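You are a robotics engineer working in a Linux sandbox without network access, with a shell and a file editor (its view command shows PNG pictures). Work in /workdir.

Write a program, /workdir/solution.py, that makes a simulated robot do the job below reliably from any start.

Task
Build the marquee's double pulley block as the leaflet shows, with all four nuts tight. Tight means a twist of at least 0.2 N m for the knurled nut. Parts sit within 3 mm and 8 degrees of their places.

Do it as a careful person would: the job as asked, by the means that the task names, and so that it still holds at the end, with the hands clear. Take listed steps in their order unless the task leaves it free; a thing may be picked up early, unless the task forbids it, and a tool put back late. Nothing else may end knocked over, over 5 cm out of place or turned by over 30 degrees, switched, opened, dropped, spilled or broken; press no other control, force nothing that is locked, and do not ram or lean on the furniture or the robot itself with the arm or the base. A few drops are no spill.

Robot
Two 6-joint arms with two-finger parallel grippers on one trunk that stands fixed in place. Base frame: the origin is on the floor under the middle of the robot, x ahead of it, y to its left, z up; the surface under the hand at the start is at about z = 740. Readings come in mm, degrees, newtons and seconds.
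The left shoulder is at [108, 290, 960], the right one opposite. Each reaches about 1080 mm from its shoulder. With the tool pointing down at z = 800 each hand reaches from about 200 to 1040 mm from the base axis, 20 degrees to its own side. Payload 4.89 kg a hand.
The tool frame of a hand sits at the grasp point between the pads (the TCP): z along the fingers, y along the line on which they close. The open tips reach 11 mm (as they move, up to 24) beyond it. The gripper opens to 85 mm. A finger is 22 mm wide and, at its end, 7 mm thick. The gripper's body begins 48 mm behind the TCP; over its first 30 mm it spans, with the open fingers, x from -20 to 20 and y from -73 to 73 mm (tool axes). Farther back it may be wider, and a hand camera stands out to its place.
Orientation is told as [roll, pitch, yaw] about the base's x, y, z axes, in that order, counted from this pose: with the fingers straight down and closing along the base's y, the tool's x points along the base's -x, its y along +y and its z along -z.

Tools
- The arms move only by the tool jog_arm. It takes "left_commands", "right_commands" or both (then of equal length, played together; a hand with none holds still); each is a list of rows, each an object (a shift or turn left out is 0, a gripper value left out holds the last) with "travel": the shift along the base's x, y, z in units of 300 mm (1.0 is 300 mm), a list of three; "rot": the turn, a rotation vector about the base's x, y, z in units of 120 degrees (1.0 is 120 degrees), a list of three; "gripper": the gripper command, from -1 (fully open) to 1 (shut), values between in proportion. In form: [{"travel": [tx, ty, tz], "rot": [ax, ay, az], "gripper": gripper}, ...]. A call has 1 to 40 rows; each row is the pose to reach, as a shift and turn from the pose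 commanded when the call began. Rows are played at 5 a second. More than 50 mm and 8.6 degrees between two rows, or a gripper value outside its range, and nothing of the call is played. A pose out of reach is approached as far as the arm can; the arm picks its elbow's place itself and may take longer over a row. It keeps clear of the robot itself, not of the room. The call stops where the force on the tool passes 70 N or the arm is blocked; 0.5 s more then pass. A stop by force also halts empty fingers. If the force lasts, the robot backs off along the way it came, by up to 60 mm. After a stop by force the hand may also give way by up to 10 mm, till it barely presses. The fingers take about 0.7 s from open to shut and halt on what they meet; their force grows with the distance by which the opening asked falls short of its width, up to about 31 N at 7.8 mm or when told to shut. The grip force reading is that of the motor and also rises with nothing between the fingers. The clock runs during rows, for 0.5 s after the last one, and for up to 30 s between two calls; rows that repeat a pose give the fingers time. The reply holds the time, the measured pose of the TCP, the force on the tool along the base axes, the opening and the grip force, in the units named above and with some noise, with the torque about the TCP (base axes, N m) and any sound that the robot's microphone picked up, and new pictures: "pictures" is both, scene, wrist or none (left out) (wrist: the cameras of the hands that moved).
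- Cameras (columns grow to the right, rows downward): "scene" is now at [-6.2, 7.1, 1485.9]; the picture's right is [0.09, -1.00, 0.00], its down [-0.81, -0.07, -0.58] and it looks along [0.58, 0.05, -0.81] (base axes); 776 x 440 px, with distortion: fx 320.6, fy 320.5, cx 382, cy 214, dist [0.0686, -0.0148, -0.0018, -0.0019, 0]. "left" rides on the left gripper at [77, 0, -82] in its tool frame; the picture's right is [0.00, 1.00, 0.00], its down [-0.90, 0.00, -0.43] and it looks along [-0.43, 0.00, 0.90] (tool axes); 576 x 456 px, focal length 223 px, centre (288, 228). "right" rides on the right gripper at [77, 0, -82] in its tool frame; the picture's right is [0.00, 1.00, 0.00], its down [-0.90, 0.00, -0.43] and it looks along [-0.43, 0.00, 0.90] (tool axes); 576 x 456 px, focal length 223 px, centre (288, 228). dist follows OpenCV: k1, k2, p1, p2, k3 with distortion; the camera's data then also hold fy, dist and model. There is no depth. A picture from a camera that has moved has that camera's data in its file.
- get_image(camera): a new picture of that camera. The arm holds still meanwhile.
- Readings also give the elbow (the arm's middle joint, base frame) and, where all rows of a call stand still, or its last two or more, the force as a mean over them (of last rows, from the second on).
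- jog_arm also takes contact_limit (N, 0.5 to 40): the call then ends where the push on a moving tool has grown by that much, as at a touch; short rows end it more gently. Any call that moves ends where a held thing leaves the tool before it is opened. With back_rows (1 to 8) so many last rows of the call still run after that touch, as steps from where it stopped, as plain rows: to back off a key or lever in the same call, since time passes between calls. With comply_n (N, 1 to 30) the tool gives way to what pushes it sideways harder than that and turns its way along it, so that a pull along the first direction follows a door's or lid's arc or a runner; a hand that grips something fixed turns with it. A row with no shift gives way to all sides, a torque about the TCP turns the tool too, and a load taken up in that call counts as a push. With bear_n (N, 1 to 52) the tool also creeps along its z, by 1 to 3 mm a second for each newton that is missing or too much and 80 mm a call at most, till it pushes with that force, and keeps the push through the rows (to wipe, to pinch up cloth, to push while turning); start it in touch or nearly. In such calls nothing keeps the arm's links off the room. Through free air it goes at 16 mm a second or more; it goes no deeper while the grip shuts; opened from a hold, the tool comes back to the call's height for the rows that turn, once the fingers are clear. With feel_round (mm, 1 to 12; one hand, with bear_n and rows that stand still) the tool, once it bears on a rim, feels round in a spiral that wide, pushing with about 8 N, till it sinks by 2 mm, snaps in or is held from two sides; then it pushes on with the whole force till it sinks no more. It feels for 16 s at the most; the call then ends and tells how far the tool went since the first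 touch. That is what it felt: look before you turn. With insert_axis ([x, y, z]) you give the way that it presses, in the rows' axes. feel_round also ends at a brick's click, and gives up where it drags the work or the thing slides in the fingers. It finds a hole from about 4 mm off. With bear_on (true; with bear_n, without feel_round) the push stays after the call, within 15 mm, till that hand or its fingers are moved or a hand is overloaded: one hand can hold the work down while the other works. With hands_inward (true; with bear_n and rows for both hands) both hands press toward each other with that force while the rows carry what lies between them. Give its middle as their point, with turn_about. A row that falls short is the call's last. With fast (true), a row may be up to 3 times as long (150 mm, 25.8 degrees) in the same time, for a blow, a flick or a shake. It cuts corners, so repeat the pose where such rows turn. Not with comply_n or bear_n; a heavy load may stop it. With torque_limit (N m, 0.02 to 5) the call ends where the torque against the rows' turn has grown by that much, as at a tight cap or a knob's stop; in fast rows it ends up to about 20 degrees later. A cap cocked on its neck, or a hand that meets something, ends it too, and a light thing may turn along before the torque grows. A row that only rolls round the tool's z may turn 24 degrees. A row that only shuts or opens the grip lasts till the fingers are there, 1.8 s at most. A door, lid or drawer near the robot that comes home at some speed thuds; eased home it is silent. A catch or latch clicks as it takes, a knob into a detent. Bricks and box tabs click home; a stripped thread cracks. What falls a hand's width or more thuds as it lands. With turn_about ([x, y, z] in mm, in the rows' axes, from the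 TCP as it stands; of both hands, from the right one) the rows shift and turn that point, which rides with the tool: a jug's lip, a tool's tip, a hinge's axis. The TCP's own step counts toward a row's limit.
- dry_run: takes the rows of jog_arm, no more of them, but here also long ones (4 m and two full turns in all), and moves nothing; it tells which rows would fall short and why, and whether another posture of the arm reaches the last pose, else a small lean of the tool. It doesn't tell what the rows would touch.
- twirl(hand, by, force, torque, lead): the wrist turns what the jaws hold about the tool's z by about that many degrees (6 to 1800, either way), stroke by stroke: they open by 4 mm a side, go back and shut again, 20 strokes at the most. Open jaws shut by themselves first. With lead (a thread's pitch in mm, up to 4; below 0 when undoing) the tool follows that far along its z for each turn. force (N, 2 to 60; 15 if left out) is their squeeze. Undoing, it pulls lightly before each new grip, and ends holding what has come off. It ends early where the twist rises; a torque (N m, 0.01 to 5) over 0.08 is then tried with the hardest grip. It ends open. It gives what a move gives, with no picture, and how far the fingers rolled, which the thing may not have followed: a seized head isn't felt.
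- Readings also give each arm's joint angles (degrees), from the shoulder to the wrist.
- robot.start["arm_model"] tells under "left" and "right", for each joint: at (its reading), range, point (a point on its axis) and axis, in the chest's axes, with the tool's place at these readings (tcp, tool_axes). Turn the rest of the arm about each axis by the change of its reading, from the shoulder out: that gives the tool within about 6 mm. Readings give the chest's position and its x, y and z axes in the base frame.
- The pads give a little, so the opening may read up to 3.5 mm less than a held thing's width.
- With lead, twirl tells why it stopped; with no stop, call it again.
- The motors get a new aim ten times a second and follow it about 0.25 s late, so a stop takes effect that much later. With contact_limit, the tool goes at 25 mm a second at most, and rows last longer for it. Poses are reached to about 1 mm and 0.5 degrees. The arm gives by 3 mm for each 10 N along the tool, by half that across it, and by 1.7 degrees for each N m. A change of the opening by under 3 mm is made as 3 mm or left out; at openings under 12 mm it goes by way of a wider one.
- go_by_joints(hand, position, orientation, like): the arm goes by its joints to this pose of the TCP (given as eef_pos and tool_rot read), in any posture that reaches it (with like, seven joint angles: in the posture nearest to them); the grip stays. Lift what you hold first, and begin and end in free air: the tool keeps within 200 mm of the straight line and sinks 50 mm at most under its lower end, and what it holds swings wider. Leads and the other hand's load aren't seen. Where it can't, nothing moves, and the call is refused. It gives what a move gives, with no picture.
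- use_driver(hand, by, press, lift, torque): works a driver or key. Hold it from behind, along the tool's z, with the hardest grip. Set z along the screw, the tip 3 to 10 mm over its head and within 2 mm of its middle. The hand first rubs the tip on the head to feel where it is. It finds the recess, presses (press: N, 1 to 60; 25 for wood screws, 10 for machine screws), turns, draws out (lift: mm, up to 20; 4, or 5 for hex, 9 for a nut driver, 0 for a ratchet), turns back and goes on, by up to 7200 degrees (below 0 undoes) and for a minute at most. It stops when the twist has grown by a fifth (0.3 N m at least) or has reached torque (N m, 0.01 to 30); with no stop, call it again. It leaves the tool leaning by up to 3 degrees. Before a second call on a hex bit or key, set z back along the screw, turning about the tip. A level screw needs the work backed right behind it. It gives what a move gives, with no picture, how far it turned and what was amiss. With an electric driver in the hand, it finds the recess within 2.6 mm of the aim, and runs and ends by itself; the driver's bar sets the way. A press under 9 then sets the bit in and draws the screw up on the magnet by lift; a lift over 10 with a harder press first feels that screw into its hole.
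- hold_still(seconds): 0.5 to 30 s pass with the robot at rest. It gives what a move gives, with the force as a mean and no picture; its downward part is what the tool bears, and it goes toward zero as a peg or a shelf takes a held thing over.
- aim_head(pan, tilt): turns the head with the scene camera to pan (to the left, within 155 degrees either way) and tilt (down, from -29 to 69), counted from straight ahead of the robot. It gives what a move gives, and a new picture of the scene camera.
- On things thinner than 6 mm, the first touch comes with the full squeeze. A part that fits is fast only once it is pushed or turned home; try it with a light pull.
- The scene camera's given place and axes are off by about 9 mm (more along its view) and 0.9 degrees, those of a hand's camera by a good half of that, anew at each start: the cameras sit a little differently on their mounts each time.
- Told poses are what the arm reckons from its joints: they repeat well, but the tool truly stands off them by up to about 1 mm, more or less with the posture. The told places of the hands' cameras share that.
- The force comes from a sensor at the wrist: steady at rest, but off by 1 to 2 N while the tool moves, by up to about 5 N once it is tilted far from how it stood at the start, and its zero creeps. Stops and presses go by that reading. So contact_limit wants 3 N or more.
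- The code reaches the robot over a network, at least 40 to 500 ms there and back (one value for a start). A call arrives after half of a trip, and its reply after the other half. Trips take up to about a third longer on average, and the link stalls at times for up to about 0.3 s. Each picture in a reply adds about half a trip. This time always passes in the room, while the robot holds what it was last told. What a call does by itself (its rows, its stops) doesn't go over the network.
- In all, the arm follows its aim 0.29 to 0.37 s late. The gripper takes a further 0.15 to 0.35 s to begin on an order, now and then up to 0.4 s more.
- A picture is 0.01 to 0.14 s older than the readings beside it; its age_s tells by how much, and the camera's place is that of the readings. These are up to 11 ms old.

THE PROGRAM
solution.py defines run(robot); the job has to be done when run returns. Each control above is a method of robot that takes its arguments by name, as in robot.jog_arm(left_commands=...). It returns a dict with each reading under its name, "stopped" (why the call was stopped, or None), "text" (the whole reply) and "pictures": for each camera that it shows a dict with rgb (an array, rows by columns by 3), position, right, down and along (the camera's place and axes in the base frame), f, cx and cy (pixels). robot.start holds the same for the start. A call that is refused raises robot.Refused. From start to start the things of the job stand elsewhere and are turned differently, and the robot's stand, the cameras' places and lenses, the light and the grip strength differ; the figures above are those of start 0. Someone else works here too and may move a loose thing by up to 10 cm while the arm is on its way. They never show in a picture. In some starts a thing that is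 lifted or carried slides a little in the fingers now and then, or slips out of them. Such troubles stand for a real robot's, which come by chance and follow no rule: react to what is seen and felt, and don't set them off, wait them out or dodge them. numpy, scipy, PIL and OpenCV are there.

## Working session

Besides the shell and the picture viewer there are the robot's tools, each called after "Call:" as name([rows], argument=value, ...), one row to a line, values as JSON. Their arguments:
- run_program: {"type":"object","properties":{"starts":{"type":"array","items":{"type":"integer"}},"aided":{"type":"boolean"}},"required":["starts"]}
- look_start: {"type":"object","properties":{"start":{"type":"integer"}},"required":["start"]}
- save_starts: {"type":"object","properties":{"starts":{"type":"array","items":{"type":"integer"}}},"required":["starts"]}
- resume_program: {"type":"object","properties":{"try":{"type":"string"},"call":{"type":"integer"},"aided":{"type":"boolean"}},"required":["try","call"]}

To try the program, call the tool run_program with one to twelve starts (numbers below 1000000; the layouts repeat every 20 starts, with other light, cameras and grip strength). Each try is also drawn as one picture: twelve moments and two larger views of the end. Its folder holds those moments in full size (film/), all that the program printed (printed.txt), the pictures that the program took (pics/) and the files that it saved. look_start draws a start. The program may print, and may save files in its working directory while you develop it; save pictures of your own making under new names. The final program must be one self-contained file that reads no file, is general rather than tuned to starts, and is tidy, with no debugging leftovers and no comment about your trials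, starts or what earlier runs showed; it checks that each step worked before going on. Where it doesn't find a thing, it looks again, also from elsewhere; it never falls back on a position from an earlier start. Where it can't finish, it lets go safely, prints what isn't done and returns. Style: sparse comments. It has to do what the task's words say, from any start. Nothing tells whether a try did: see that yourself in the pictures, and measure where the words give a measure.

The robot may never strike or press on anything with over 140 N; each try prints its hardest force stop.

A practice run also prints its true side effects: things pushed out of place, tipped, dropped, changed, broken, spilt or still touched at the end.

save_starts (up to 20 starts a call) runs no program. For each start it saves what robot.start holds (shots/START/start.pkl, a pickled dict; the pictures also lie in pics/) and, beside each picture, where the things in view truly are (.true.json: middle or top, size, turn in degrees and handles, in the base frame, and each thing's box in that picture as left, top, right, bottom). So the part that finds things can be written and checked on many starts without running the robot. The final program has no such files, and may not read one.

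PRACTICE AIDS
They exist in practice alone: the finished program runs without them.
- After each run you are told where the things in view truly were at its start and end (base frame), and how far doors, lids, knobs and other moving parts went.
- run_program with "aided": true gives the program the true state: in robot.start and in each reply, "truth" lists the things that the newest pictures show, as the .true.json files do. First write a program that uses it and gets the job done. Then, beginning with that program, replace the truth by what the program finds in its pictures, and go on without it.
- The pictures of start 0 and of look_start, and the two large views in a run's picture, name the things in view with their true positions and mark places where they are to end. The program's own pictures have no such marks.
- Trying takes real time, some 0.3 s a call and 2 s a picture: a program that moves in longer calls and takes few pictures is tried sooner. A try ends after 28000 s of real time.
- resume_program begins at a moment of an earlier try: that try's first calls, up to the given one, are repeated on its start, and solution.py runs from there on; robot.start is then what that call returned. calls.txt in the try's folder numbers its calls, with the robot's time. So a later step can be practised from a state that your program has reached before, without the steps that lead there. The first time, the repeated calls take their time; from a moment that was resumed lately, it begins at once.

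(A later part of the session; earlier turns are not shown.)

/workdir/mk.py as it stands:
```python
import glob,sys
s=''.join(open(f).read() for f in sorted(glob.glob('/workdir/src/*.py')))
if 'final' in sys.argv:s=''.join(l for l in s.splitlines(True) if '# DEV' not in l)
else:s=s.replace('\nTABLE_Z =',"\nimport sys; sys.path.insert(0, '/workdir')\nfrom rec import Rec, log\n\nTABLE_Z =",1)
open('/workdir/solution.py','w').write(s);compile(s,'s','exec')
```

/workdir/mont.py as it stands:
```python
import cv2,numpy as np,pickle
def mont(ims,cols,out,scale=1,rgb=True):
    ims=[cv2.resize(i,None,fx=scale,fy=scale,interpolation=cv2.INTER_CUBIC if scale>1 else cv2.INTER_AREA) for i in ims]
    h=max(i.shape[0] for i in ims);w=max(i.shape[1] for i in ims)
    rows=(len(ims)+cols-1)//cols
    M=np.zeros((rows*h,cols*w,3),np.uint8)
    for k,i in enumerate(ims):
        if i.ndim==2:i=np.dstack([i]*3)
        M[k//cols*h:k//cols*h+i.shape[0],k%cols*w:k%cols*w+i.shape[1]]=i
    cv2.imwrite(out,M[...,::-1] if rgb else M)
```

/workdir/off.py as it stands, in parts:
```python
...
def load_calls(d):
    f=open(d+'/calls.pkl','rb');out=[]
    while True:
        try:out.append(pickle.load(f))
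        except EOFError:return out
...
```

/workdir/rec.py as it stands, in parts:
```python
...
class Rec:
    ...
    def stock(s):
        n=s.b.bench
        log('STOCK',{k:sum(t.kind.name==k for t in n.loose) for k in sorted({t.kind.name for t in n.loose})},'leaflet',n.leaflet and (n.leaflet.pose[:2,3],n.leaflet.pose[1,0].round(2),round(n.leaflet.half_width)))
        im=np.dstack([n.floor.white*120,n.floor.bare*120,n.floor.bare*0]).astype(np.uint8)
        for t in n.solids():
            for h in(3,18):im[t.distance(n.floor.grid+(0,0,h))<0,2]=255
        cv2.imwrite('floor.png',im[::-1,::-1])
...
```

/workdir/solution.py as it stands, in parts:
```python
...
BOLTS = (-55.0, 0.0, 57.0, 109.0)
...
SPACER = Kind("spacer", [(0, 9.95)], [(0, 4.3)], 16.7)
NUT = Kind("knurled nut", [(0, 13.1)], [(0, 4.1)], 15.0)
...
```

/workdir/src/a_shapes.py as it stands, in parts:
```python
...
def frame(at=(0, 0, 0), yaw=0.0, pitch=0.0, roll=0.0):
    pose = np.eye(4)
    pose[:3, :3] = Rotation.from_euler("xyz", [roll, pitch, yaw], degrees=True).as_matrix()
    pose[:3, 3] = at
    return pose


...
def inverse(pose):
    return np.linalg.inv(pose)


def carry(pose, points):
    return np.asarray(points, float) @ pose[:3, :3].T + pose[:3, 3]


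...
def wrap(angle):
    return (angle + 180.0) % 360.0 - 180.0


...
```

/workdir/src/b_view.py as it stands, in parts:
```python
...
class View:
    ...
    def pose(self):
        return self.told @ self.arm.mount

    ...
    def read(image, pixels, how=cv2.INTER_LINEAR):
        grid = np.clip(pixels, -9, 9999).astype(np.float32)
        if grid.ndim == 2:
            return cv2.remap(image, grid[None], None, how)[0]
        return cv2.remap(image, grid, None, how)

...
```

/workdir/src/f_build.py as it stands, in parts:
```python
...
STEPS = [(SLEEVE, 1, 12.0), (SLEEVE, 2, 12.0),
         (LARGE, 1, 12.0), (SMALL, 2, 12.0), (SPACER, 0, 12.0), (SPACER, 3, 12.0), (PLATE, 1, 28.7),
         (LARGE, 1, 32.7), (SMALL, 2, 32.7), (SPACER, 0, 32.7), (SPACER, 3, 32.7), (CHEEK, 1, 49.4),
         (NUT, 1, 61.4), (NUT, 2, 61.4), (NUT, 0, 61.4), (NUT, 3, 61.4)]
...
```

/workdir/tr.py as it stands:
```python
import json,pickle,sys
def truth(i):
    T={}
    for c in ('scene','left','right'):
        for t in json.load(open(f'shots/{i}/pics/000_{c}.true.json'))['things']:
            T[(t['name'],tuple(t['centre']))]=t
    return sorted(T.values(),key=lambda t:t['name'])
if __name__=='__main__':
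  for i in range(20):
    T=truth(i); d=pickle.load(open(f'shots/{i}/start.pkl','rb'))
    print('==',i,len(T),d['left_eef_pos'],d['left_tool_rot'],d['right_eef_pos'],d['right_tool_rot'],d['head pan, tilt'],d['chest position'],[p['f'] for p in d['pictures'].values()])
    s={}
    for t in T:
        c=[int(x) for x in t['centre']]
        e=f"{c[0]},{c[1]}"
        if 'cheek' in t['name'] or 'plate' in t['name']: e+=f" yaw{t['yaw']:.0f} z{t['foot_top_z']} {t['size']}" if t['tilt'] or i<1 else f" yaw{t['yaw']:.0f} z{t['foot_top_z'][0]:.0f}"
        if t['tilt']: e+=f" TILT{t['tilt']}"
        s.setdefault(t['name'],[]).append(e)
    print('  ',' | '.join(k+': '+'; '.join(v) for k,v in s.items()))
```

```bash
cd /workdir && for r in 018_start24 018_start25 018_start38; do echo == $r; grep "^X" runs/$r/log.txt | cut -c1-260; done
```

```text
== 018_start24
X pass 0
X nut 1 at 0.0 zero 0.03
X seat 1 147.0 True
X 1 +6  152:15 158:16 164:18 170:18 176:20 182:21 188:20 191:21 196:24 201:23 206:25 212:27 218:28 223:26 229:29 234:25 240:30 244:34 250:33 255:39 261:36 267:33 268:35 269:22 Fz -2.4 g 43.3
X nut 0 at nan zero 0.04
X seat 0 nan False
X seat 0 nan True
X 0 +6  nan:16 nan:18 nan:19 nan:21 nan:22 nan:22 nan:28 nan:26 nan:31 nan:31 nan:36 nan:29 nan:37 nan:38 nan:35 nan:31 nan:20 nan:32 nan:42 nan:34 nan:31 nan:36 nan:42 nan:31 Fz 1.2 g 43.8
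X nut 2 at 0.0 zero 0.01
X seat 2 200.0 False
X seat 2 224.0 True
X 2 +6  230:16 236:16 241:19 247:22 253:22 259:22 265:25 271:27 277:26 283:32 289:30 295:33 301:32 307:38 313:37 319:36 325:38 326:44 Fz -1.1 g 44.0
X nut 3 at 0.0 zero 0.02
X seat 3 158.0 True
X 3 +6  163:13 169:15 175:17 181:20 187:21 193:21 199:24 205:25 210:26 216:30 222:31 227:32 233:33 238:34 239:31 240:27 241:33 245:46 Fz -0.6 g 43.7
X pass 1
X nut 1 at 269.0 zero 0.01
X 1 +5  273:5 278:5 284:5 289:4 289:33 289:24 289:35 290:44 Fz 0.5 g 43.9
X nut 0 at nan zero 0.02
X 0 +5  nan:37 nan:32 nan:26 nan:37 nan:44 Fz 0.4 g 43.7
X nut 2 at 325.0 zero 0.0
X 2 +5  325:23 325:39 325:39 325:36 325:30 325:40 325:51 Fz -0.4 g 44.0
X nut 3 at 245.0 zero 0.01
X 3 +5  245:30 245:23 245:37 245:43 245:36 245:31 245:39 Fz -0.2 g 43.4
X pass 2
X nut 1 at 289.0 zero 0.03
X 1 +5  290:36 290:38 290:53 Fz 0.8 g 43.7
X 1 -3  288:0 285:3 282:0 279:3 276:0 Fz -3.1
X nut 0 at nan zero 0.02
X 0 +5  nan:40 nan:38 nan:31 nan:25 nan:36 nan:41 nan:42 nan:35 nan:31 nan:23 nan:28 nan:41 nan:43 nan:29 nan:28 nan:37 nan:43 nan:46 Fz 0.8 g 43.8
X 0 -3  nan:-19 nan:-18 nan:-16 nan:-22 nan:-32 Fz 0.5
X nut 2 at 325.0 zero 0.01
X 2 +5  325:23 326:35 325:42 325:37 325:30 325:40 326:27 Fz 0.7 g 43.6
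X 2 -3  326:-17 325:-27 325:-33 325:-47 325:-43 Fz -0.4
X nut 3 at 245.0 zero 0.0
X 3 +5  245:36 245:44 Fz 0.1 g 44.2
X 3 -3  244:-29 244:-32 245:-42 245:-49 245:-52 Fz 0.1
== 018_start25
X pass 0
X nut 1 at 0.0 zero -0.01
X seat 1 106.0 True
X 1 +6  111:11 117:16 123:13 129:14 135:13 141:16 147:18 153:17 159:17 165:22 170:21 173:27 173:22 173:14 173:27 173:26 173:17 173:11 Fz -2.9 g 28.7
X nut 0 at nan zero 0.0
X seat 0 nan True
X 0 +6  nan:10 nan:12 nan:13 nan:17 nan:15 nan:16 nan:16 nan:22 nan:20 nan:21 nan:24 nan:16 nan:17 nan:10 nan:23 nan:18 nan:12 nan:23 nan:24 nan:17 nan:21 nan:29 nan:23 nan:12 Fz -1.5 g 28.5
X nut 2 at 0.0 zero -0.02
X seat 2 88.0 True
X 2 +6  91:17 91:17 91:8 97:13 103:12 109:10 115:11 121:16 127:17 133:18 135:26 135:18 135:9 135:16 135:24 135:17 135:15 Fz 0.2 g 28.6
X nut 3 at 0.0 zero -0.03
X seat 3 109.0 True
X 3 +6  115:8 121:9 127:9 133:11 139:11 142:24 142:23 142:16 142:21 142:30 142:17 142:11 Fz -1.5 g 29.2
X pass 1
X nut 1 at 173.0 zero 0.0
X 1 +5  178:1 183:0 188:0 193:2 198:2 203:7 207:7 212:12 217:10 218:23 218:20 218:18 218:25 222:18 227:16 232:20 237:18 242:25 246:24 248:26 248:18 248:10 248:13 248:28 Fz -3.1 g 28.9
X nut 0 at nan zero -0.02
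X 0 +5  nan:20 nan:19 nan:28 nan:22 nan:19 nan:10 nan:11 nan:28 nan:23 nan:18 nan:16 nan:28 nan:22 nan:21 nan:14 nan:13 nan:27 nan:22 nan:15 nan:17 nan:26 nan:26 nan:18 nan:8 Fz -1.2 g 28.5
X nut 2 at 135.0 zero -0.04
X 2 +5  140:1 145:5 150:6 154:7 159:9 164:12 168:13 168:10 168:11 170:14 174:14 178:17 180:24 180:17 180:13 180:23 181:28 181:20 181:15 Fz 0.3 g 29.2
X nut 3 at 142.0 zero -0.05
X 3 +5  147:4 152:4 157:8 162:8 163:8 166:8 170:9 174:10 178:12 183:12 187:3 188:23 188:16 188:10 188:21 188:29 188:20 Fz 0.5 g 29.3
X pass 2
X nut 1 at 248.0 zero -0.01
X 1 +5  248:27 249:27 249:20 249:14 249:15 249:26 249:22 Fz -0.4 g 29.1
X 1 -3  248:-13 247:-14 247:-16 244:-15 241:-15 Fz 0.0
X nut 0 at nan zero -0.02
X 0 +5  nan:17 nan:21 nan:29 nan:28 nan:20 nan:9 nan:15 nan:25 nan:23 nan:18 nan:17 nan:28 nan:25 nan:21 nan:13 nan:15 nan:26 nan:25 nan:18 nan:15 nan:31 nan:29 nan:21 nan:11 Fz 1.1 g 28.9
X 0 -3  nan:-31 nan:-25 nan:-22 nan:-19 nan:-14 Fz 0.0
X nut 2 at 180.0 zero -0.04
X 2 +5  180:14 180:12 180:18 180:31 181:21 181:14 180:22 Fz -2.3 g 28.9
X 2 -3  180:-22 180:-28 180:-31 180:-26 180:-24 Fz -3.1
X nut 3 at 187.0 zero -0.03
X 3 +5  187:11 187:22 187:23 187:16 187:10 187:25 187:27 Fz 0.8 g 28.8
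X 3 -3  187:-12 187:-16 187:-23 187:-33 187:-30 Fz 0.3
== 018_start38
X pass 0
X nut 1 at 0.0 zero 0.01
X seat 1 179.0 True
X 1 +6  185:14 191:16 197:16 203:17 209:17 215:18 221:19 222:15 222:11 223:14 225:9 229:24 234:23 239:24 245:24 248:20 249:17 249:17 250:23 254:27 254:19 256:12 256:12 255:24 Fz -3.2 g 27.5
X nut 0 at 0.0 zero 0.0
X seat 0 176.0 True
X 0 +6  179:13 183:15 188:18 194:17 199:17 204:19 208:24 212:20 218:24 219:19 220:13 220:10 220:21 221:19 222:14 222:16 222:23 224:22 224:14 225:8 225:17 226:23 227:16 226:12 Fz -2.0 g 27.1
X nut 2 at 0.0 zero 0.0
X seat 2 96.0 True
X 2 +6  99:11 103:14 109:15 114:16 120:20 124:18 130:21 134:21 139:20 144:24 147:19 147:17 147:7 147:18 147:19 148:15 148:12 Fz -0.2 g 26.3
X nut 3 at nan zero -0.01
X seat 3 nan True
X 3 +6  nan:13 nan:15 nan:13 nan:10 nan:15 nan:14 nan:19 nan:20 nan:20 nan:17 nan:12 nan:18 nan:22 nan:19 nan:13 nan:9 nan:18 nan:19 nan:13 nan:15 nan:22 nan:20 nan:15 nan:10 Fz -0.8 g 26.7
X pass 1
X nut 1 at 256.0 zero 0.01
X 1 +5  261:3 266:3 271:3 276:4 281:4 286:4 291:7 296:10 301:12 305:16 310:16 315:23 319:22 323:23 326:24 328:25 328:18 328:14 328:15 329:24 329:29 329:18 Fz -3.6 g 26.7
X nut 0 at 227.0 zero 0.01
X 0 +5  227:13 227:14 228:19 232:22 237:25 241:23 241:15 241:15 242:15 242:22 244:24 244:20 245:16 245:11 246:11 246:25 249:21 250:19 250:21 250:19 251:24 252:26 253:20 253:12 Fz 0.1 g 27.4
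X nut 2 at 148.0 zero 0.01
X 2 +5  153:3 157:4 163:6 167:9 172:12 177:15 182:17 185:18 186:14 186:12 186:19 190:23 192:22 192:17 192:15 193:18 194:23 197:25 198:18 199:15 199:8 199:14 200:21 200:19 Fz -0.2 g 26.9
X nut 3 at nan zero 0.02
X 3 +5  nan:14 nan:13 nan:16 nan:17 nan:19 nan:18 nan:25 nan:23 nan:23 nan:21 nan:16 nan:12 nan:12 nan:18 nan:20 nan:17 nan:14 nan:19 nan:22 nan:20 nan:17 nan:9 nan:13 nan:21 Fz -0.6 g 27.1
X pass 2
X nut 1 at 328.0 zero 0.01
X 1 +5  329:12 329:23 328:23 328:17 328:12 328:24 328:27 Fz 0.7 g 27.2
X 1 -3  329:-7 327:-8 325:-5 322:-6 318:-5 Fz 1.1
X nut 0 at 253.0 zero 0.02
X 0 +5  253:22 254:26 254:23 254:15 254:12 254:20 254:26 Fz -1.5 g 26.5
X 0 -3  253:-9 253:-19 254:-23 254:-30 254:-25 Fz -1.7
X nut 2 at 201.0 zero 0.02
X 2 +5  205:21 209:25 211:22 211:19 212:13 212:11 212:18 213:20 213:18 213:10 214:18 214:23 215:21 215:17 216:12 216:11 216:20 217:21 217:18 217:13 218:18 218:23 219:18 219:16 Fz -0.5 g 27.3
X 2 -3  219:-11 218:-13 218:-8 218:-9 218:-12 Fz -0.7
X nut 3 at nan zero 0.0
X 3 +5  nan:20 nan:23 nan:23 nan:21 nan:15 nan:13 nan:13 nan:20 nan:19 nan:16 nan:13 nan:20 nan:22 nan:20 nan:17 nan:9 nan:14 nan:20 nan:18 nan:15 nan:13 nan:20 nan:28 nan:19 Fz 0.2 g 27.1
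X 3 -3  nan:-9 nan:-8 nan:-8 nan:-11 nan:-15 Fz 0.1
```

```bash
cd /workdir && cat tn.py; cat tz.py; python - <<'E'
import pickle
def calls(r):
    f=open(f'/workdir/runs/{r}/calls.pkl','rb')
    while True:
        try:yield pickle.load(f)
        except EOFError:return
C=list(calls('018_start24'))
for c in (C[415],C[-3]):
    print(c[0],c[1],list(c[3].keys()))
    for t in c[3]['truth']:print('  ',{k:v for k,v in t.items() if k not in('box','boxes')})
E
```

```text
# per call in the tightening phase: hand turn, nut turns (cumulative, true), Mz
from off import *
run=sys.argv[1];d='runs/'+run.replace('_','_start');a,b=(int(x) for x in (sys.argv[2:]+['0','9999'][len(sys.argv)-2:]))
prev={};tot={};last=None;line=''
for n,name,kw,r in load_calls(d):
    T=r.get('truth',[]);B=[t for t in T if t['name'].startswith(('bolted','drilled'))]
    if not B:continue
    M=inverse(frame(B[0]['centre'],B[0]['yaw']))
    now={int(np.argmin(abs(np.array(BOLTS)-26-carry(M,t['centre'])[0]))):t['yaw']-B[0]['yaw'] for t in T if t['name'].startswith('knur') and t['centre'][2]>800}
    ch={k:(prev[k]-now[k]+90)%360-90 for k in now if k in prev};prev.update(now)
    for k in ch:tot[k]=tot.get(k,0)+ch[k]
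    if name!='jog_arm' or not a<=n<=b:continue
    h='left' if 'left_commands' in kw else 'right';rows=kw[h+'_commands'];t=-rows[-1]['rot'][2]*120
    if r[h+'_eef_pos'][2]>840 or abs(r[h+'_tool_rot'][1])>5:continue
    k=int(np.argmin(abs(np.array(BOLTS)-26-carry(M,r[h+'_eef_pos'])[0])))
    if r[h+'_grip_width']>30:
        print(f'#{n} nut{k}',line,f'| open {t:.0f}: {tot.get(k,0):.0f}',{j:c for j,c in ch.items() if j!=k and abs(c)>1} or '');line=''
    else:line+=f" {t:.0f}>{tot.get(k,0):.0f}({r[h+'_moment'][2]:.2f}){'!' if r['stopped'] else ''}"
from off import *
for run in sys.argv[1:]:
    d='runs/'+run.replace('_','_start');prev={};tot={};Z={};L=open(d+'/log.txt').read();n0=int(L[L.index('X pass 0'):].split('#')[1].split()[0]);print(run,n0)
    for n,name,kw,r in load_calls(d):
        T=r.get('truth',[]);B=[t for t in T if t['name'].startswith(('bolted','drilled'))]
        if not B or n<n0-130:continue
        M=inverse(frame(B[0]['centre'],B[0]['yaw']))
        for t in T:
            k=int(np.argmin(abs(np.array(BOLTS)-26-carry(M,t['centre'])[0])));z=t['centre'][2]
            if t['name'].startswith('knur') and 800<z<811:
                y=t['yaw']-B[0]['yaw']
                if k in prev and n>=n0:tot[k]=tot.get(k,0)+(prev[k]-y+90)%360-90
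                prev[k]=y;key=k
            elif t['name'].startswith(('drilled','eye')):key=t['name'][:4]
            else:continue
            if Z.get(key,z)!=z or key not in Z and isinstance(key,str):print('  #',n,key,Z.get(key),'->',z,'angle',tot.get(key),t.get('size'))
            Z[key]=z
416 jog_arm ['stopped', 'text', 'time', 'left_eef_pos', 'left_tool_rot', 'left_contact_force', 'left_mean force', 'left_moment', 'left_grip_width', 'left_gripper_force', 'left_joint angles', 'left_elbow', 'right_eef_pos', 'right_tool_rot', 'right_contact_force', 'right_mean force', 'right_moment', 'right_grip_width', 'right_gripper_force', 'right_joint angles', 'right_elbow', "left joints allow a turn about the tool's z of", 'chest position', 'chest axes', 'head pan, tilt', 'truth']
   {'name': 'bolted cheek', 'centre': [589.0, -6.0, 779.0], 'size': [198.0, 62.0, 77.0], 'yaw': -88.0, 'tilt': 0, 'foot_top_z': [740.0, 817.0]}
   {'name': 'axle sleeve', 'centre': [590.0, -38.0, 770.0], 'size': [16.0, 16.0, 36.0], 'yaw': 67.0, 'tilt': 0, 'foot_top_z': [752.0, 788.0]}
   {'name': 'axle sleeve', 'centre': [588.0, 19.0, 770.0], 'size': [16.0, 16.0, 36.0], 'yaw': -13.0, 'tilt': 0, 'foot_top_z': [752.0, 788.0]}
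   {'name': 'large sheave', 'centre': [588.0, 20.0, 781.0], 'size': [56.0, 56.0, 16.0], 'yaw': -120.0, 'tilt': 0, 'foot_top_z': [773.0, 788.0]}
   {'name': 'small sheave', 'centre': [590.0, -38.0, 760.0], 'size': [40.0, 40.0, 16.0], 'yaw': -176.0, 'tilt': 0, 'foot_top_z': [752.0, 767.0]}
   {'name': 'spacer', 'centre': [592.0, -90.0, 760.0], 'size': [20.0, 20.0, 17.0], 'yaw': -98.0, 'tilt': 0, 'foot_top_z': [752.0, 769.0]}
   {'name': 'spacer', 'centre': [585.0, 75.0, 760.0], 'size': [20.0, 20.0, 17.0], 'yaw': 10.0, 'tilt': 0, 'foot_top_z': [752.0, 769.0]}
   {'name': 'large sheave', 'centre': [588.0, 19.0, 760.0], 'size': [56.0, 56.0, 16.0], 'yaw': 1.0, 'tilt': 0, 'foot_top_z': [752.0, 767.0]}
   {'name': 'small sheave', 'centre': [590.0, -38.0, 781.0], 'size': [40.0, 40.0, 16.0], 'yaw': -101.0, 'tilt': 0, 'foot_top_z': [773.0, 788.0]}
   {'name': 'spacer', 'centre': [586.0, 74.0, 781.0], 'size': [20.0, 20.0, 17.0], 'yaw': 126.0, 'tilt': 0, 'foot_top_z': [773.0, 790.0]}
   {'name': 'spacer', 'centre': [592.0, -89.0, 781.0], 'size': [20.0, 20.0, 17.0], 'yaw': 99.0, 'tilt': 0, 'foot_top_z': [773.0, 790.0]}
   {'name': 'eye plate', 'centre': [588.0, 14.0, 771.0], 'size': [240.0, 62.0, 4.0], 'yaw': -88.0, 'tilt': 0, 'foot_top_z': [769.0, 773.0]}
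   {'name': 'drilled cheek', 'centre': [589.0, -7.0, 796.0], 'size': [198.0, 62.0, 12.0], 'yaw': -88.0, 'tilt': 0, 'foot_top_z': [790.0, 802.0]}
   {'name': 'knurled nut', 'centre': [588.0, 20.0, 810.0], 'size': [26.0, 26.0, 15.0], 'yaw': 20.0, 'tilt': 0, 'foot_top_z': [802.0, 817.0]}
   {'name': 'knurled nut', 'centre': [590.0, -37.0, 810.0], 'size': [26.0, 26.0, 15.0], 'yaw': 57.0, 'tilt': 0, 'foot_top_z': [802.0, 817.0]}
   {'name': 'knurled nut', 'centre': [592.0, -89.0, 809.0], 'size': [26.0, 26.0, 15.0], 'yaw': 23.0, 'tilt': 0, 'foot_top_z': [802.0, 817.0]}
716 jog_arm ['stopped', 'text', 'time', 'left_eef_pos', 'left_tool_rot', 'left_contact_force', 'left_mean force', 'left_moment', 'left_grip_width', 'left_gripper_force', 'left_joint angles', 'left_elbow', 'right_eef_pos', 'right_tool_rot', 'right_contact_force', 'right_mean force', 'right_moment', 'right_grip_width', 'right_gripper_force', 'right_joint angles', 'right_elbow', "left joints allow a turn about the tool's z of", 'chest position', 'chest axes', 'head pan, tilt', 'truth']
   {'name': 'bolted cheek', 'centre': [588.0, -8.0, 779.0], 'size': [198.0, 62.0, 77.0], 'yaw': -88.0, 'tilt': 0, 'foot_top_z': [740.0, 817.0]}
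   {'name': 'axle sleeve', 'centre': [589.0, -39.0, 770.0], 'size': [16.0, 16.0, 36.0], 'yaw': 66.0, 'tilt': 0, 'foot_top_z': [752.0, 788.0]}
   {'name': 'axle sleeve', 'centre': [587.0, 18.0, 770.0], 'size': [16.0, 16.0, 36.0], 'yaw': -14.0, 'tilt': 0, 'foot_top_z': [752.0, 788.0]}
   {'name': 'large sheave', 'centre': [587.0, 18.0, 781.0], 'size': [56.0, 56.0, 16.0], 'yaw': -120.0, 'tilt': 0, 'foot_top_z': [773.0, 788.0]}
   {'name': 'small sheave', 'centre': [589.0, -39.0, 760.0], 'size': [40.0, 40.0, 16.0], 'yaw': -176.0, 'tilt': 0, 'foot_top_z': [752.0, 767.0]}
   {'name': 'spacer', 'centre': [590.0, -91.0, 760.0], 'size': [20.0, 20.0, 17.0], 'yaw': -98.0, 'tilt': 0, 'foot_top_z': [752.0, 769.0]}
   {'name': 'spacer', 'centre': [585.0, 73.0, 760.0], 'size': [20.0, 20.0, 17.0], 'yaw': 9.0, 'tilt': 0, 'foot_top_z': [752.0, 769.0]}
   {'name': 'large sheave', 'centre': [588.0, 18.0, 760.0], 'size': [56.0, 56.0, 16.0], 'yaw': 1.0, 'tilt': 0, 'foot_top_z': [752.0, 767.0]}
   {'name': 'small sheave', 'centre': [589.0, -39.0, 781.0], 'size': [40.0, 40.0, 16.0], 'yaw': -102.0, 'tilt': 0, 'foot_top_z': [773.0, 788.0]}
   {'name': 'spacer', 'centre': [585.0, 73.0, 781.0], 'size': [20.0, 20.0, 17.0], 'yaw': 126.0, 'tilt': 0, 'foot_top_z': [773.0, 790.0]}
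   {'name': 'spacer', 'centre': [590.0, -91.0, 781.0], 'size': [20.0, 20.0, 17.0], 'yaw': 99.0, 'tilt': 0, 'foot_top_z': [773.0, 790.0]}
   {'name': 'eye plate', 'centre': [587.0, 12.0, 771.0], 'size': [240.0, 62.0, 4.0], 'yaw': -88.0, 'tilt': 0, 'foot_top_z': [769.0, 773.0]}
   {'name': 'drilled cheek', 'centre': [588.0, -8.0, 796.0], 'size': [198.0, 62.0, 12.0], 'yaw': -88.0, 'tilt': 0, 'foot_top_z': [790.0, 802.0]}
   {'name': 'knurled nut', 'centre': [587.0, 18.0, 809.0], 'size': [26.0, 26.0, 15.0], 'yaw': 104.0, 'tilt': 0, 'foot_top_z': [802.0, 817.0]}
   {'name': 'knurled nut', 'centre': [589.0, -39.0, 809.0], 'size': [26.0, 26.0, 15.0], 'yaw': 92.0, 'tilt': 0, 'foot_top_z': [802.0, 817.0]}
   {'name': 'knurled nut', 'centre': [590.0, -91.0, 809.0], 'size': [26.0, 26.0, 15.0], 'yaw': 137.0, 'tilt': 0, 'foot_top_z': [802.0, 817.0]}
```

```bash
cd /workdir && sed -n 1,140p src/a_shapes.py
```

```text
"""Builds the double pulley block of the leaflet. Units: mm, degrees, N, N m."""
import copy
from functools import cached_property, lru_cache
from itertools import product

import cv2
import numpy as np
from scipy import fft, ndimage
from scipy.spatial.transform import Rotation

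TABLE_Z = 740.0
BOLTS = (-55.0, 0.0, 57.0, 109.0)
BOLT_R, BOLT_TOP = 3.9, 77.0
DOWN = np.diag([-1.0, 1.0, -1.0, 1.0])
CAMERA_AT = np.array([77.0, 0.0, -82.0])
OPPONENT = np.array([[0.3, 0.5, 0.2], [1, -1, 0], [0.5, 0.5, -1]], np.float32)


# ---------------------------------------------------------------- geometry

def frame(at=(0, 0, 0), yaw=0.0, pitch=0.0, roll=0.0):
    pose = np.eye(4)
    pose[:3, :3] = Rotation.from_euler("xyz", [roll, pitch, yaw], degrees=True).as_matrix()
    pose[:3, 3] = at
    return pose


def nudge(step):
    pose = frame(step[:3])
    pose[:3, :3] = Rotation.from_rotvec(step[3:], degrees=True).as_matrix()
    return pose


def as_step(pose):
    return np.r_[pose[:3, 3], Rotation.from_matrix(pose[:3, :3]).as_rotvec(degrees=True)]


def inverse(pose):
    return np.linalg.inv(pose)


def carry(pose, points):
    return np.asarray(points, float) @ pose[:3, :3].T + pose[:3, 3]


def raised(pose, dz):
    return frame((0, 0, dz)) @ pose


def yaw_of(pose):
    return np.degrees(np.arctan2(-pose[0, 1], pose[1, 1]))


def tilt_of(pose):
    return np.degrees(np.arccos(min(1.0, abs(pose[2, 2]))))


def apart(a, b):
    return np.linalg.norm(a[:2, 3] - b[:2, 3])


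def wrap(angle):
    return (angle + 180.0) % 360.0 - 180.0


def arc(x, r, z, angles):
    """Edge samples, as rows of a point and its tangent."""
    c, s = np.cos(angles), np.sin(angles)
    return np.c_[x + r * c, r * s, z + 0 * c, -s, c, 0 * c]


def circle(x, r, z, n):
    return arc(x, r, z, np.arange(n) * 2 * np.pi / n)


def segment(a, b, n):
    a, b = np.array(a, float), np.array(b, float)
    points = a + np.linspace(0.04, 0.96, n)[:, None] * (b - a)
    return np.c_[points, np.tile((b - a) / np.linalg.norm(b - a), (n, 1))]


class Kind:
    """A flat part: the hull of some discs (x, radius) on its x axis, with holes."""

    def __init__(self, name, discs, holes, height):
        self.name, self.discs, self.holes, self.height = name, np.array(discs, float), holes, height
        self.round = len(discs) == 1
        self.radius = self.discs[:, 1].max()
        self.span = (abs(self.discs[:, 0]) + self.discs[:, 1]).max()
        outline = [circle(0, self.radius, height, 36)] if self.round else self._outline()
        self.rims = np.vstack(outline + [circle(x, r, height, 24 if self.round else 14) for x, r in holes])

    def _outline(self):
        ends = np.linspace(-1.3, 1.3, 14)
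        parts = [arc(*self.discs[0], self.height, np.pi + ends), arc(*self.discs[-1], self.height, ends)]
        for (xa, ra), (xb, rb) in zip(self.discs, self.discs[1:]):
            c = (ra - rb) / (xb - xa)
            for s in np.sqrt(1 - c * c) * np.array([1, -1]):
                parts.append(segment((xa + ra * c, ra * s, self.height), (xb + rb * c, rb * s, self.height), 20))
        return parts

    def half_width(self, x):
        return np.interp(x, *self.discs.T)

    def outside(self, points):
        """Distance of points in the part's frame from its outline, below 0 within."""
        x = np.clip(points[..., 0], self.discs[0, 0], self.discs[-1, 0])
        return np.hypot(points[..., 0] - x, points[..., 1]) - self.half_width(x)

    def face(self):
        """Points well within the top face."""
        if self.round:
            return circle(0, (self.radius + self.holes[0][1]) / 2, self.height, 24)[:, :3]
        x = np.linspace(self.discs[0, 0] + 12, self.discs[-1, 0], 24)
        return np.c_[x, (self.half_width(x) - 6) * (-1) ** np.arange(24), self.height + 0 * x]


CHEEK_OUTLINE = [(-55, 18), (0, 31), (109, 16)]
BASE = Kind("bolted cheek", CHEEK_OUTLINE, [], 12.0)
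CHEEK = Kind("drilled cheek", CHEEK_OUTLINE, [(x, 4.2) for x in BOLTS], 12.0)
PLATE = Kind("eye plate", [(-95, 20), (0, 31), (109, 16)], [(-95, 11), *zip(BOLTS, (4.4, 8.4, 8.4, 4.4))], 4.0)
SLEEVE = Kind("axle sleeve", [(0, 7.9)], [(0, 4.3)], 36.2)
LARGE = Kind("large sheave", [(0, 28)], [(0, 8.15)], 15.5)
SMALL = Kind("small sheave", [(0, 20)], [(0, 8.15)], 15.5)
SPACER = Kind("spacer", [(0, 9.95)], [(0, 4.3)], 16.7)
NUT = Kind("knurled nut", [(0, 13.1)], [(0, 4.1)], 15.0)
RINGS = (SLEEVE, LARGE, SMALL, SPACER, NUT)
# the eye plate's rest, in the frame of the plate as it lies on it
REST = (((-65, 99), (-131, 39), (-16, -10)), ((-46, -36), (-131, 39), (-16, 0)), ((70, 80), (-131, 39), (-16, 0)))


class Solid:
    def __init__(self, pose):
        self.pose = pose

    def distance(self, points):
        """Rough distance of points from the solid, below 0 within; depth gives the same in its own frame."""
        return self.depth(carry(inverse(self.pose), points))
```

```bash
cd /workdir && cat > ta.py <<'E'
# total nut angle since it was put on, with z flips
from off import *
for run in sys.argv[1:]:
    d='runs/'+run.replace('_','_start');prev={};tot={};Z={};hand={};pend={};out={k:'' for k in range(4)}
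    for n,name,kw,r in load_calls(d):
        T=r.get('truth',[]);B=[t for t in T if t['name'].startswith(('bolted','drilled')) and t['foot_top_z'][1]>795]
        if not B:continue
        M=inverse(frame(B[0]['centre'],B[0]['yaw']));K=lambda p:int(np.argmin(abs(np.array(BOLTS)-26-carry(M,p)[0])))
        if name=='jog_arm':
            h='left' if 'left_commands' in kw else 'right';j=r[h+'_joint angles'][6]
            if h in hand and 20<r[h+'_grip_width']<28 and r[h+'_eef_pos'][2]<838 and r[h+'_eef_pos'][2]>820 and abs(r[h+'_tool_rot'][1])<5:
                k=K(r[h+'_eef_pos']);pend[k]=pend.get(k,0)+j-hand[h]
            hand[h]=j
        for t in T:
            if t['name'].startswith('knur') and 800<t['centre'][2]<822:
                k=K(t['centre']);y=t['yaw']-B[0]['yaw'];p=pend.pop(k,0)
                if k in prev:tot[k]=tot.get(k,0)+p+wrap(prev[k]-y-p)
                prev[k]=y;z=(t['centre'][2],t['foot_top_z'][0],B[0]['foot_top_z'][1]*(B[0]['name'][0]=='b'))
                if abs(p)>100 or z[:2]!=Z.get(k):out[k]+=f" #{n}:{tot.get(k,0):.0f}[{z[0]-800:.0f},{z[1]-800:.0f}{'^'*(z[2]>817)}]"
                Z[k]=z[:2]
    for k in out:print(run,k,out[k][:900],'END',round(tot.get(k,0)))
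E
python ta.py 019_25 019_24 018_24 018_38
```

```text
019_25 0  #127:0[20,13] #128:1[17,9] #133:289[16,8] #135:576[15,7] #137:865[14,6] #139:1150[13,5] #141:1437[12,4] #143:1725[11,3] #145:1861[10,3] #174:1861[11,3^] #175:1861[10,3] #182:1861[11,3^] #184:1862[10,3^] #202:1861[11,3^] #203:1862[10,3] #209:1861[11,3^] #210:1862[10,3] END 1861
019_25 1  #88:0[21,13] #89:-0[17,9^] #94:290[16,8] #96:567[15,7] #98:852[14,6] #100:1141[13,5] #102:1405[12,4] #104:1689[11,3] #106:1978[10,2] #108:2079[10,2] #168:2109[9,2] #202:2151[10,2^] #203:2151[9,2] #209:2151[10,2^] #210:2151[9,2] END 2151
019_25 2  END 0
019_25 3  END 0
019_24 0  #141:0[20,12] #142:0[17,9] #147:-430[16,8] #150:-862[15,7] #152:-1291[14,6] #154:-1721[13,5] #156:-2151[12,4] #158:-2582[11,3] #160:-2819[10,3] #162:-2818[10,3] END -2818
019_24 1  END 0
019_24 2  END 0
019_24 3  END 0
018_24 0  END 0
018_24 1  #269:0[21,14] #270:0[17,9] #274:-430[16,8] #276:-860[15,7] #279:-1291[14,6] #281:-1721[13,5] #283:-2151[12,4] #285:-2582[11,3] #287:-3012[10,2] #427:-3225[9,2] #444:-3143[9,1] #492:-3103[9,2] #499:-3103[9,1] #555:-3103[9,2] #562:-3103[9,1] #589:-3083[9,2] #596:-3083[9,1] #624:-3083[9,2] #631:-3083[9,1] #676:-3096[9,2] #683:-3096[9,1^] #684:-3096[9,2^] #688:-3096[9,1^] #716:-3096[9,2] END -3096
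018_24 2  #305:0[18,10] #306:0[17,9] #309:290[16,8] #311:580[15,7] #313:870[14,6] #315:1160[13,5] #317:1450[12,4] #319:1740[11,3] #321:2030[10,2] #503:2229[9,2] #505:2253[9,1] #555:2354[9,2] #562:2354[9,1] #589:2354[9,2] #596:2353[9,1] #624:2354[9,2] #631:2354[9,1] #676:2354[9,2] #683:2354[9,1^] #716:2354[9,2] END 2354
018_24 3  #394:0[17,9] #399:-430[16,8] #401:-860[15,7] #403:-1290[14,6] #405:-1720[13,5] #407:-2150[12,4] #409:-2580[11,3] #411:-3010[10,2] #413:-3269[9,2] #531:-3110[9,1] #555:-3023[9,2] #562:-3023[9,1] #589:-3023[9,2] #596:-3024[9,1] #624:-3023[9,2] #631:-3023[9,1] #676:-3023[9,2] #683:-3023[9,1^] #716:-3023[9,2] END -3023
018_38 0  #307:0[21,14] #308:0[17,9] #312:-430[16,8] #314:-860[15,7] #316:-1290[14,6] #318:-1720[13,5] #320:-2150[12,4] #322:-2581[11,3] #324:-3016[10,2] #410:-3132[9,1] #433:-3083[9,2^] #435:-3081[10,2^] #437:-3081[9,1] #440:-3081[9,2] #447:-3081[9,1] #507:-3081[9,2] #514:-3081[9,1] #563:-3059[9,2^] #565:-3058[10,2^] #566:-3058[10,3^] #567:-3057[10,2^] #568:-3056[10,3^] #570:-3055[11,3^] #571:-3055[9,1] #574:-3055[9,2] #581:-3055[9,1] #644:-3055[9,2] #651:-3056[9,1] #678:-3054[9,2^] #680:-3054[9,1^] #681:-3055[9,2^] #683:-3054[9,1^] #684:-3054[9,2^] #685:-3054[9,1^] #689:-3054[9,2] #696:-3054[9,1] #769:-3055[9,2] END -3055
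018_38 1  #240:0[17,9] #244:-430[16,8] #246:-861[15,7] #248:-1291[14,6] #250:-1722[13,5] #253:-2154[12,4] #255:-2584[11,3] #257:-2687[10,2] #377:-2868[9,2] #410:-2791[9,1] #432:-2792[9,2] #435:-2791[10,2^] #437:-2791[9,1] #440:-2791[9,2] #447:-2791[9,1] #507:-2791[9,2] #514:-2791[9,1] #563:-2718[9,2^] #565:-2719[10,2^] #571:-2718[9,1] #574:-2718[9,2] #581:-2719[9,1] #644:-2719[9,2] #651:-2720[9,1] #678:-2729[9,2^] #680:-2729[9,1^] #681:-2729[9,2^] #683:-2729[9,1^] #684:-2729[9,2^] #685:-2729[9,1^] #689:-2729[9,2] #696:-2729[9,1] #769:-2730[9,2] END -2730
018_38 2  #272:0[21,14] #273:0[17,9] #277:-430[16,8] #279:-860[15,7] #281:-1290[14,6] #283:-1721[13,5] #285:-2154[12,4] #287:-2585[11,3] #289:-3015[10,2] #291:-3274[9,2] #433:-3274[10,2^] #437:-3273[9,2] #459:-3153[9,1] #507:-3125[9,2] #514:-3125[9,1] #563:-3124[9,2^] #566:-3125[10,2^] #567:-3125[9,2^] #568:-3125[10,2^] #569:-3125[9,2^] #570:-3124[10,2^] #571:-3124[9,1] #574:-3124[9,2] #581:-3125[9,1] #644:-3073[9,2] #651:-3073[9,1] #689:-3072[9,2] #696:-3072[9,1] #769:-3056[9,2] END -3056
018_38 3  END 0
```

```bash
cd /workdir && sed -i "s/j=r\[h+'_joint angles'\]\[6\]/j=r[h+'_joint angles'][6]*(1 if h=='right' else -1)/; s/if abs(p)>100 or z\[:2\]!=Z.get(k):/if tot.get(k,0)>1900 and (abs(p)>100 or z[:2]!=Z.get(k) and abs(p)>2):/" ta.py && python ta.py 019_25 018_24 018_38 018_25 016_35; ./lg 019_25 160 190 200
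```

```text
019_25 0  END 1861
019_25 1  #106:1978[10,2] #108:2079[10,2] #168:2109[9,2] #202:2151[10,2^] END 2151
019_25 2  END 0
019_25 3  END 0
018_24 0  END 0
018_24 1  #287:2028[10,2] #427:2175[9,2] #444:2257[9,1] END 2304
018_24 2  #321:2030[10,2] #503:2229[9,2] #505:2253[9,1] END 2354
018_24 3  #411:2030[10,2] #413:2131[9,2] #531:2290[9,1] END 2377
018_38 0  #324:2024[10,2] #410:2268[9,1] #433:2317[9,2^] #435:2319[10,2^] #563:2341[9,2^] #565:2342[10,2^] #566:2342[10,3^] #567:2343[10,2^] #568:2344[10,3^] #570:2345[11,3^] #678:2346[9,2^] #680:2346[9,1^] #681:2345[9,2^] #683:2346[9,1^] #684:2346[9,2^] #685:2346[9,1^] END 2345
018_38 1  #257:1993[10,2] #377:2172[9,2] END 2310
018_38 2  #289:2025[10,2] #291:2126[9,2] #459:2247[9,1] END 2344
018_38 3  END 0
018_25 0  END 0
018_25 1  #270:2028[10,2] #412:2176[9,2] END 2311
018_25 2  #305:2029[10,2] #307:2130[9,2] #489:2252[9,1] END 2311
018_25 3  #396:2029[10,2] #398:2130[9,2] #504:2239[9,2] #507:2245[9,1] #515:2272[9,2^] #516:2272[10,2^] #517:2272[9,2^] #518:2272[10,2^] END 2317
016_35 0  END 173
016_35 1  END 191
016_35 2  END 64
016_35 3  END 191
 #160 384s/528 l 3 0,0,0 -> 385.8,116.8,767.3 0.1,45.3,150.9 F 0.43,-2.47,2.7 M 0.12,-0.11,0.18 w 15.5 29 
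stroke ((11.009166971848874), (150)) 18
 #161 389s/535 r 22 90.4,526.1,-137.6 -> 490.2,7,881.9 0.3,0,169.9 F -0.2,-0.2,0.2 M 0.03,-0.04,-0.02 w 34.8 0 
 #162 391s/538 r 5 8.2,47.6,-34.5 -> 498.1,54.3,848 0,-0.2,-174.8 F 0.05,-0.1,0.39 M 0.09,-0.05,-0.02 w 34.8 0 
 #163 pic right
block [500.82 52.27 740.01] 152.19 q 0.26 0.73
block [508.24 47.09 739.2 ] 150.13 q 0.78 0.75
GAP [ 0. -0. 0.41 0. -0. 0. ] 0.8 0.8 0.93
 #164 393s/542 r 7 9.8,-7,-20.2 -> 507.8,47.2,828 0,-0.2,-175.8 F -0.31,-0.08,0.46 M 0.03,-0.06,-0.03 w 34.8 0 
X nut 1 at 0.0 zero -0.03
 #165 395s/546 r 3 0,0,0 -> 507.8,47.1,828.1 0.1,-0.2,-175.8 F -0.21,-0.9,0.72 M 0.02,-0.08,-0.01 w 25.5 28 
 #166 396s/549 r 1 0,0,-0 -> 507.8,47.2,828.1 0,-0.2,174.3 F -0.1,0.2,2.8 M -0.01,-0.05,0.02 w 25.5 29 
 #167 397s/551 r 1 0,0,-0 -> 507.8,47.3,828.1 0,-0.2,164.4 F 0.2,0.4,0.3 M -0.01,-0.05,0.01 w 25.5 29 
 #168 398s/553 r 1 0,0,-0 -> 507.8,47.3,828 0,-0.2,154.4 F 0.2,0.2,0.7 M 0.06,-0.02,0.01 w 25.5 28 
 #169 399s/555 r 1 0,0,-0 -> 507.8,47.4,828 0,-0.2,144.2 F 0.3,0.4,0.3 M 0.05,-0.02,-0.01 w 25.5 29 
 #170 400s/558 r 1 0,0,-0 -> 507.8,47.4,828 0,-0.2,134.3 F 0.2,-0.2,0.4 M 0.08,-0.07,0 w 25.5 28 
 #171 401s/562 r 1 0,0,-0 -> 507.8,47.3,827.9 0,-0.2,124.3 F 0.4,-0.2,0.4 M -0.03,0,0.1 w 25.5 29 
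 #172 402s/564 r 1 0,0,-0 -> 507.7,47.1,827.7 0,-0.1,114.6 F -0.3,-0.8,0.6 M 0.03,-0.01,0.09 w 25.5 29 
 #173 403s/567 r 1 0,0,-0 -> 508.1,46.5,827.9 0,-0.1,104.7 F -0.3,-1.5,0.3 M 0.02,-0.04,0.18 w 25.5 28 
 #174 404s/569 r 1 0,0,-0 -> 508.1,46.6,827.9 0,0.1,94.6 F -0.6,-2.7,0.3 M -0.06,0.02,0.27 w 25.5 29 
X 1 +10 161:2 (810.0, 802.0, 817.0) 171:1 181:1 (809.0, 802.0, 817.0) 191:-1 201:0 211:10 217:9 221:18 (809.0, 802.0, 818.0) 227:27 yaw -59.0
 #175 407s/573 r 5 0,0,-0 -> 507.9,46.8,828.2 0.1,0.1,144.1 F -0.2,-0.6,0.2 M 0.11,-0.05,-0.02 w 35.5 0 
 #176 409s/576 r 3 0,0,0 -> 507.9,46.7,828.3 0.1,0.1,144.1 F -0.11,-0.71,0.54 M 0.05,-0.05,-0.02 w 25.5 29 
 #177 410s/578 r 1 0,0,-0 -> 507.8,46.6,828.3 0.1,0.1,143.8 F -0.1,-1.1,0.3 M 0.06,-0.03,0.14 w 25.5 29 
 #178 411s/580 r 1 0,0,-0 -> 507.7,46.4,828.3 0.1,0.1,143.7 F -0.1,-1.4,0.3 M 0.08,-0.01,0.18 w 25.5 29 
 #179 412s/583 r 1 0,0,-0 -> 507.5,46.4,828.2 -0.1,0,143 F 0.2,-1.4,0.5 M 0.08,-0.02,0.19 w 25.5 29 
 #180 413s/585 r 1 0,0,-0 -> 508.2,46.5,828.1 -0.1,0,142.2 F 0.3,-0.7,0.1 M -0.01,0,0.12 w 25.5 29 
 #181 414s/587 r 1 0,0,-0 -> 508.1,46.3,828.1 -0.1,0,141.9 F -0.3,-1.1,0.2 M 0.03,-0.04,0.16 w 25.5 29 
 #182 415s/590 r 1 0,0,-0 -> 508.1,46.7,828.3 0.1,0,141.4 F -0.6,-2.4,0.8 M -0.09,0,0.21 w 25.5 28 
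 #183 416s/592 r 1 0,0,-0 -> 508.2,46.7,828.3 0.1,0,141.3 F -0.4,-2.6,0.6 M -0.05,0.03,0.2 w 25.5 29 
 #184 417s/596 r 1 0,0,-0 -> 508,46.5,828.2 0.1,0.1,140.7 F -0.1,-1.8,0.4 M 0.04,-0.01,0.2 w 25.5 28 
 #185 418s/599 r 1 0,0,-0 -> 507.9,46.2,828.2 0.1,0.1,140 F -0.6,-2.1,0.3 M 0.05,-0.06,0.19 w 25.5 28 
 #186 419s/602 r 1 0,0,-0 -> 507.8,46.2,828.1 -0.1,0.1,139.5 F -0.6,-2.4,1.8 M -0.03,-0.08,0.17 w 25.5 29 
X 1 +0.5 227:14 (809.0, 802.0, 817.0) 227:18 227:19 227:12 227:16 227:21 (809.0, 802.0, 818.0) 227:20 227:20 227:19 227:17 (809.0, 802.0, 817.0) yaw -59.0
 #187 420s/605 r 1 0,0,0 -> 508.1,46.6,828.2 0,0.1,139.6 F 0.4,-2.5,0.7 M -0.04,-0.05,0.09 w 25.5 29 
 #188 421s/608 r 1 0,0,0 -> 508.2,46.8,828.1 -0.1,0.1,139.9 F 0.7,0.1,-0.1 M 0.06,-0.08,-0.12 w 25.5 29 
 #189 422s/611 r 1 0,0,0 -> 508.2,46.8,828.1 -0.2,0.1,140.2 F 0.1,0.1,-0.4 M 0.02,-0.09,-0.17 w 25.5 29 
 #190 423s/614 r 1 0,0,0 -> 508.1,46.8,828.1 -0.1,0.1,141.2 F -0.2,-0.1,0.3 M 0.01,-0.04,-0.07 w 25.5 29 
```

```bash
cd /workdir && python - <<'E'
s=open('exp2.py').read()
i=s.index("def no_run")
s='''stock=b.take_stock
def take_stock():
    global which,KS,HB
    stock();p=b.bench.block.pose[:2,3]
    which=min((('a',(585,18)),('b',(500,-23)),('c',(517,93))),key=lambda w:np.linalg.norm(p-w[1]))[0]
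    log('X which',which)
    KS,HB={'a':((1,0),3),'b':((2,3),0),'c':((0,1),3)}[which]
    STEPS[:]=[(SPACER,KS[0],12.),(SPACER,KS[0],28.8),(SPACER,KS[0],45.6)]*(which in'cd')+[(NUT,k,68.8) for k in KS]
b.take_stock=take_stock
'''+s[i:]
open('exp2.py','w').write(s)
E
python mk.py; cat cfg.json
```

```text
{"hook":"exp.py"}
```

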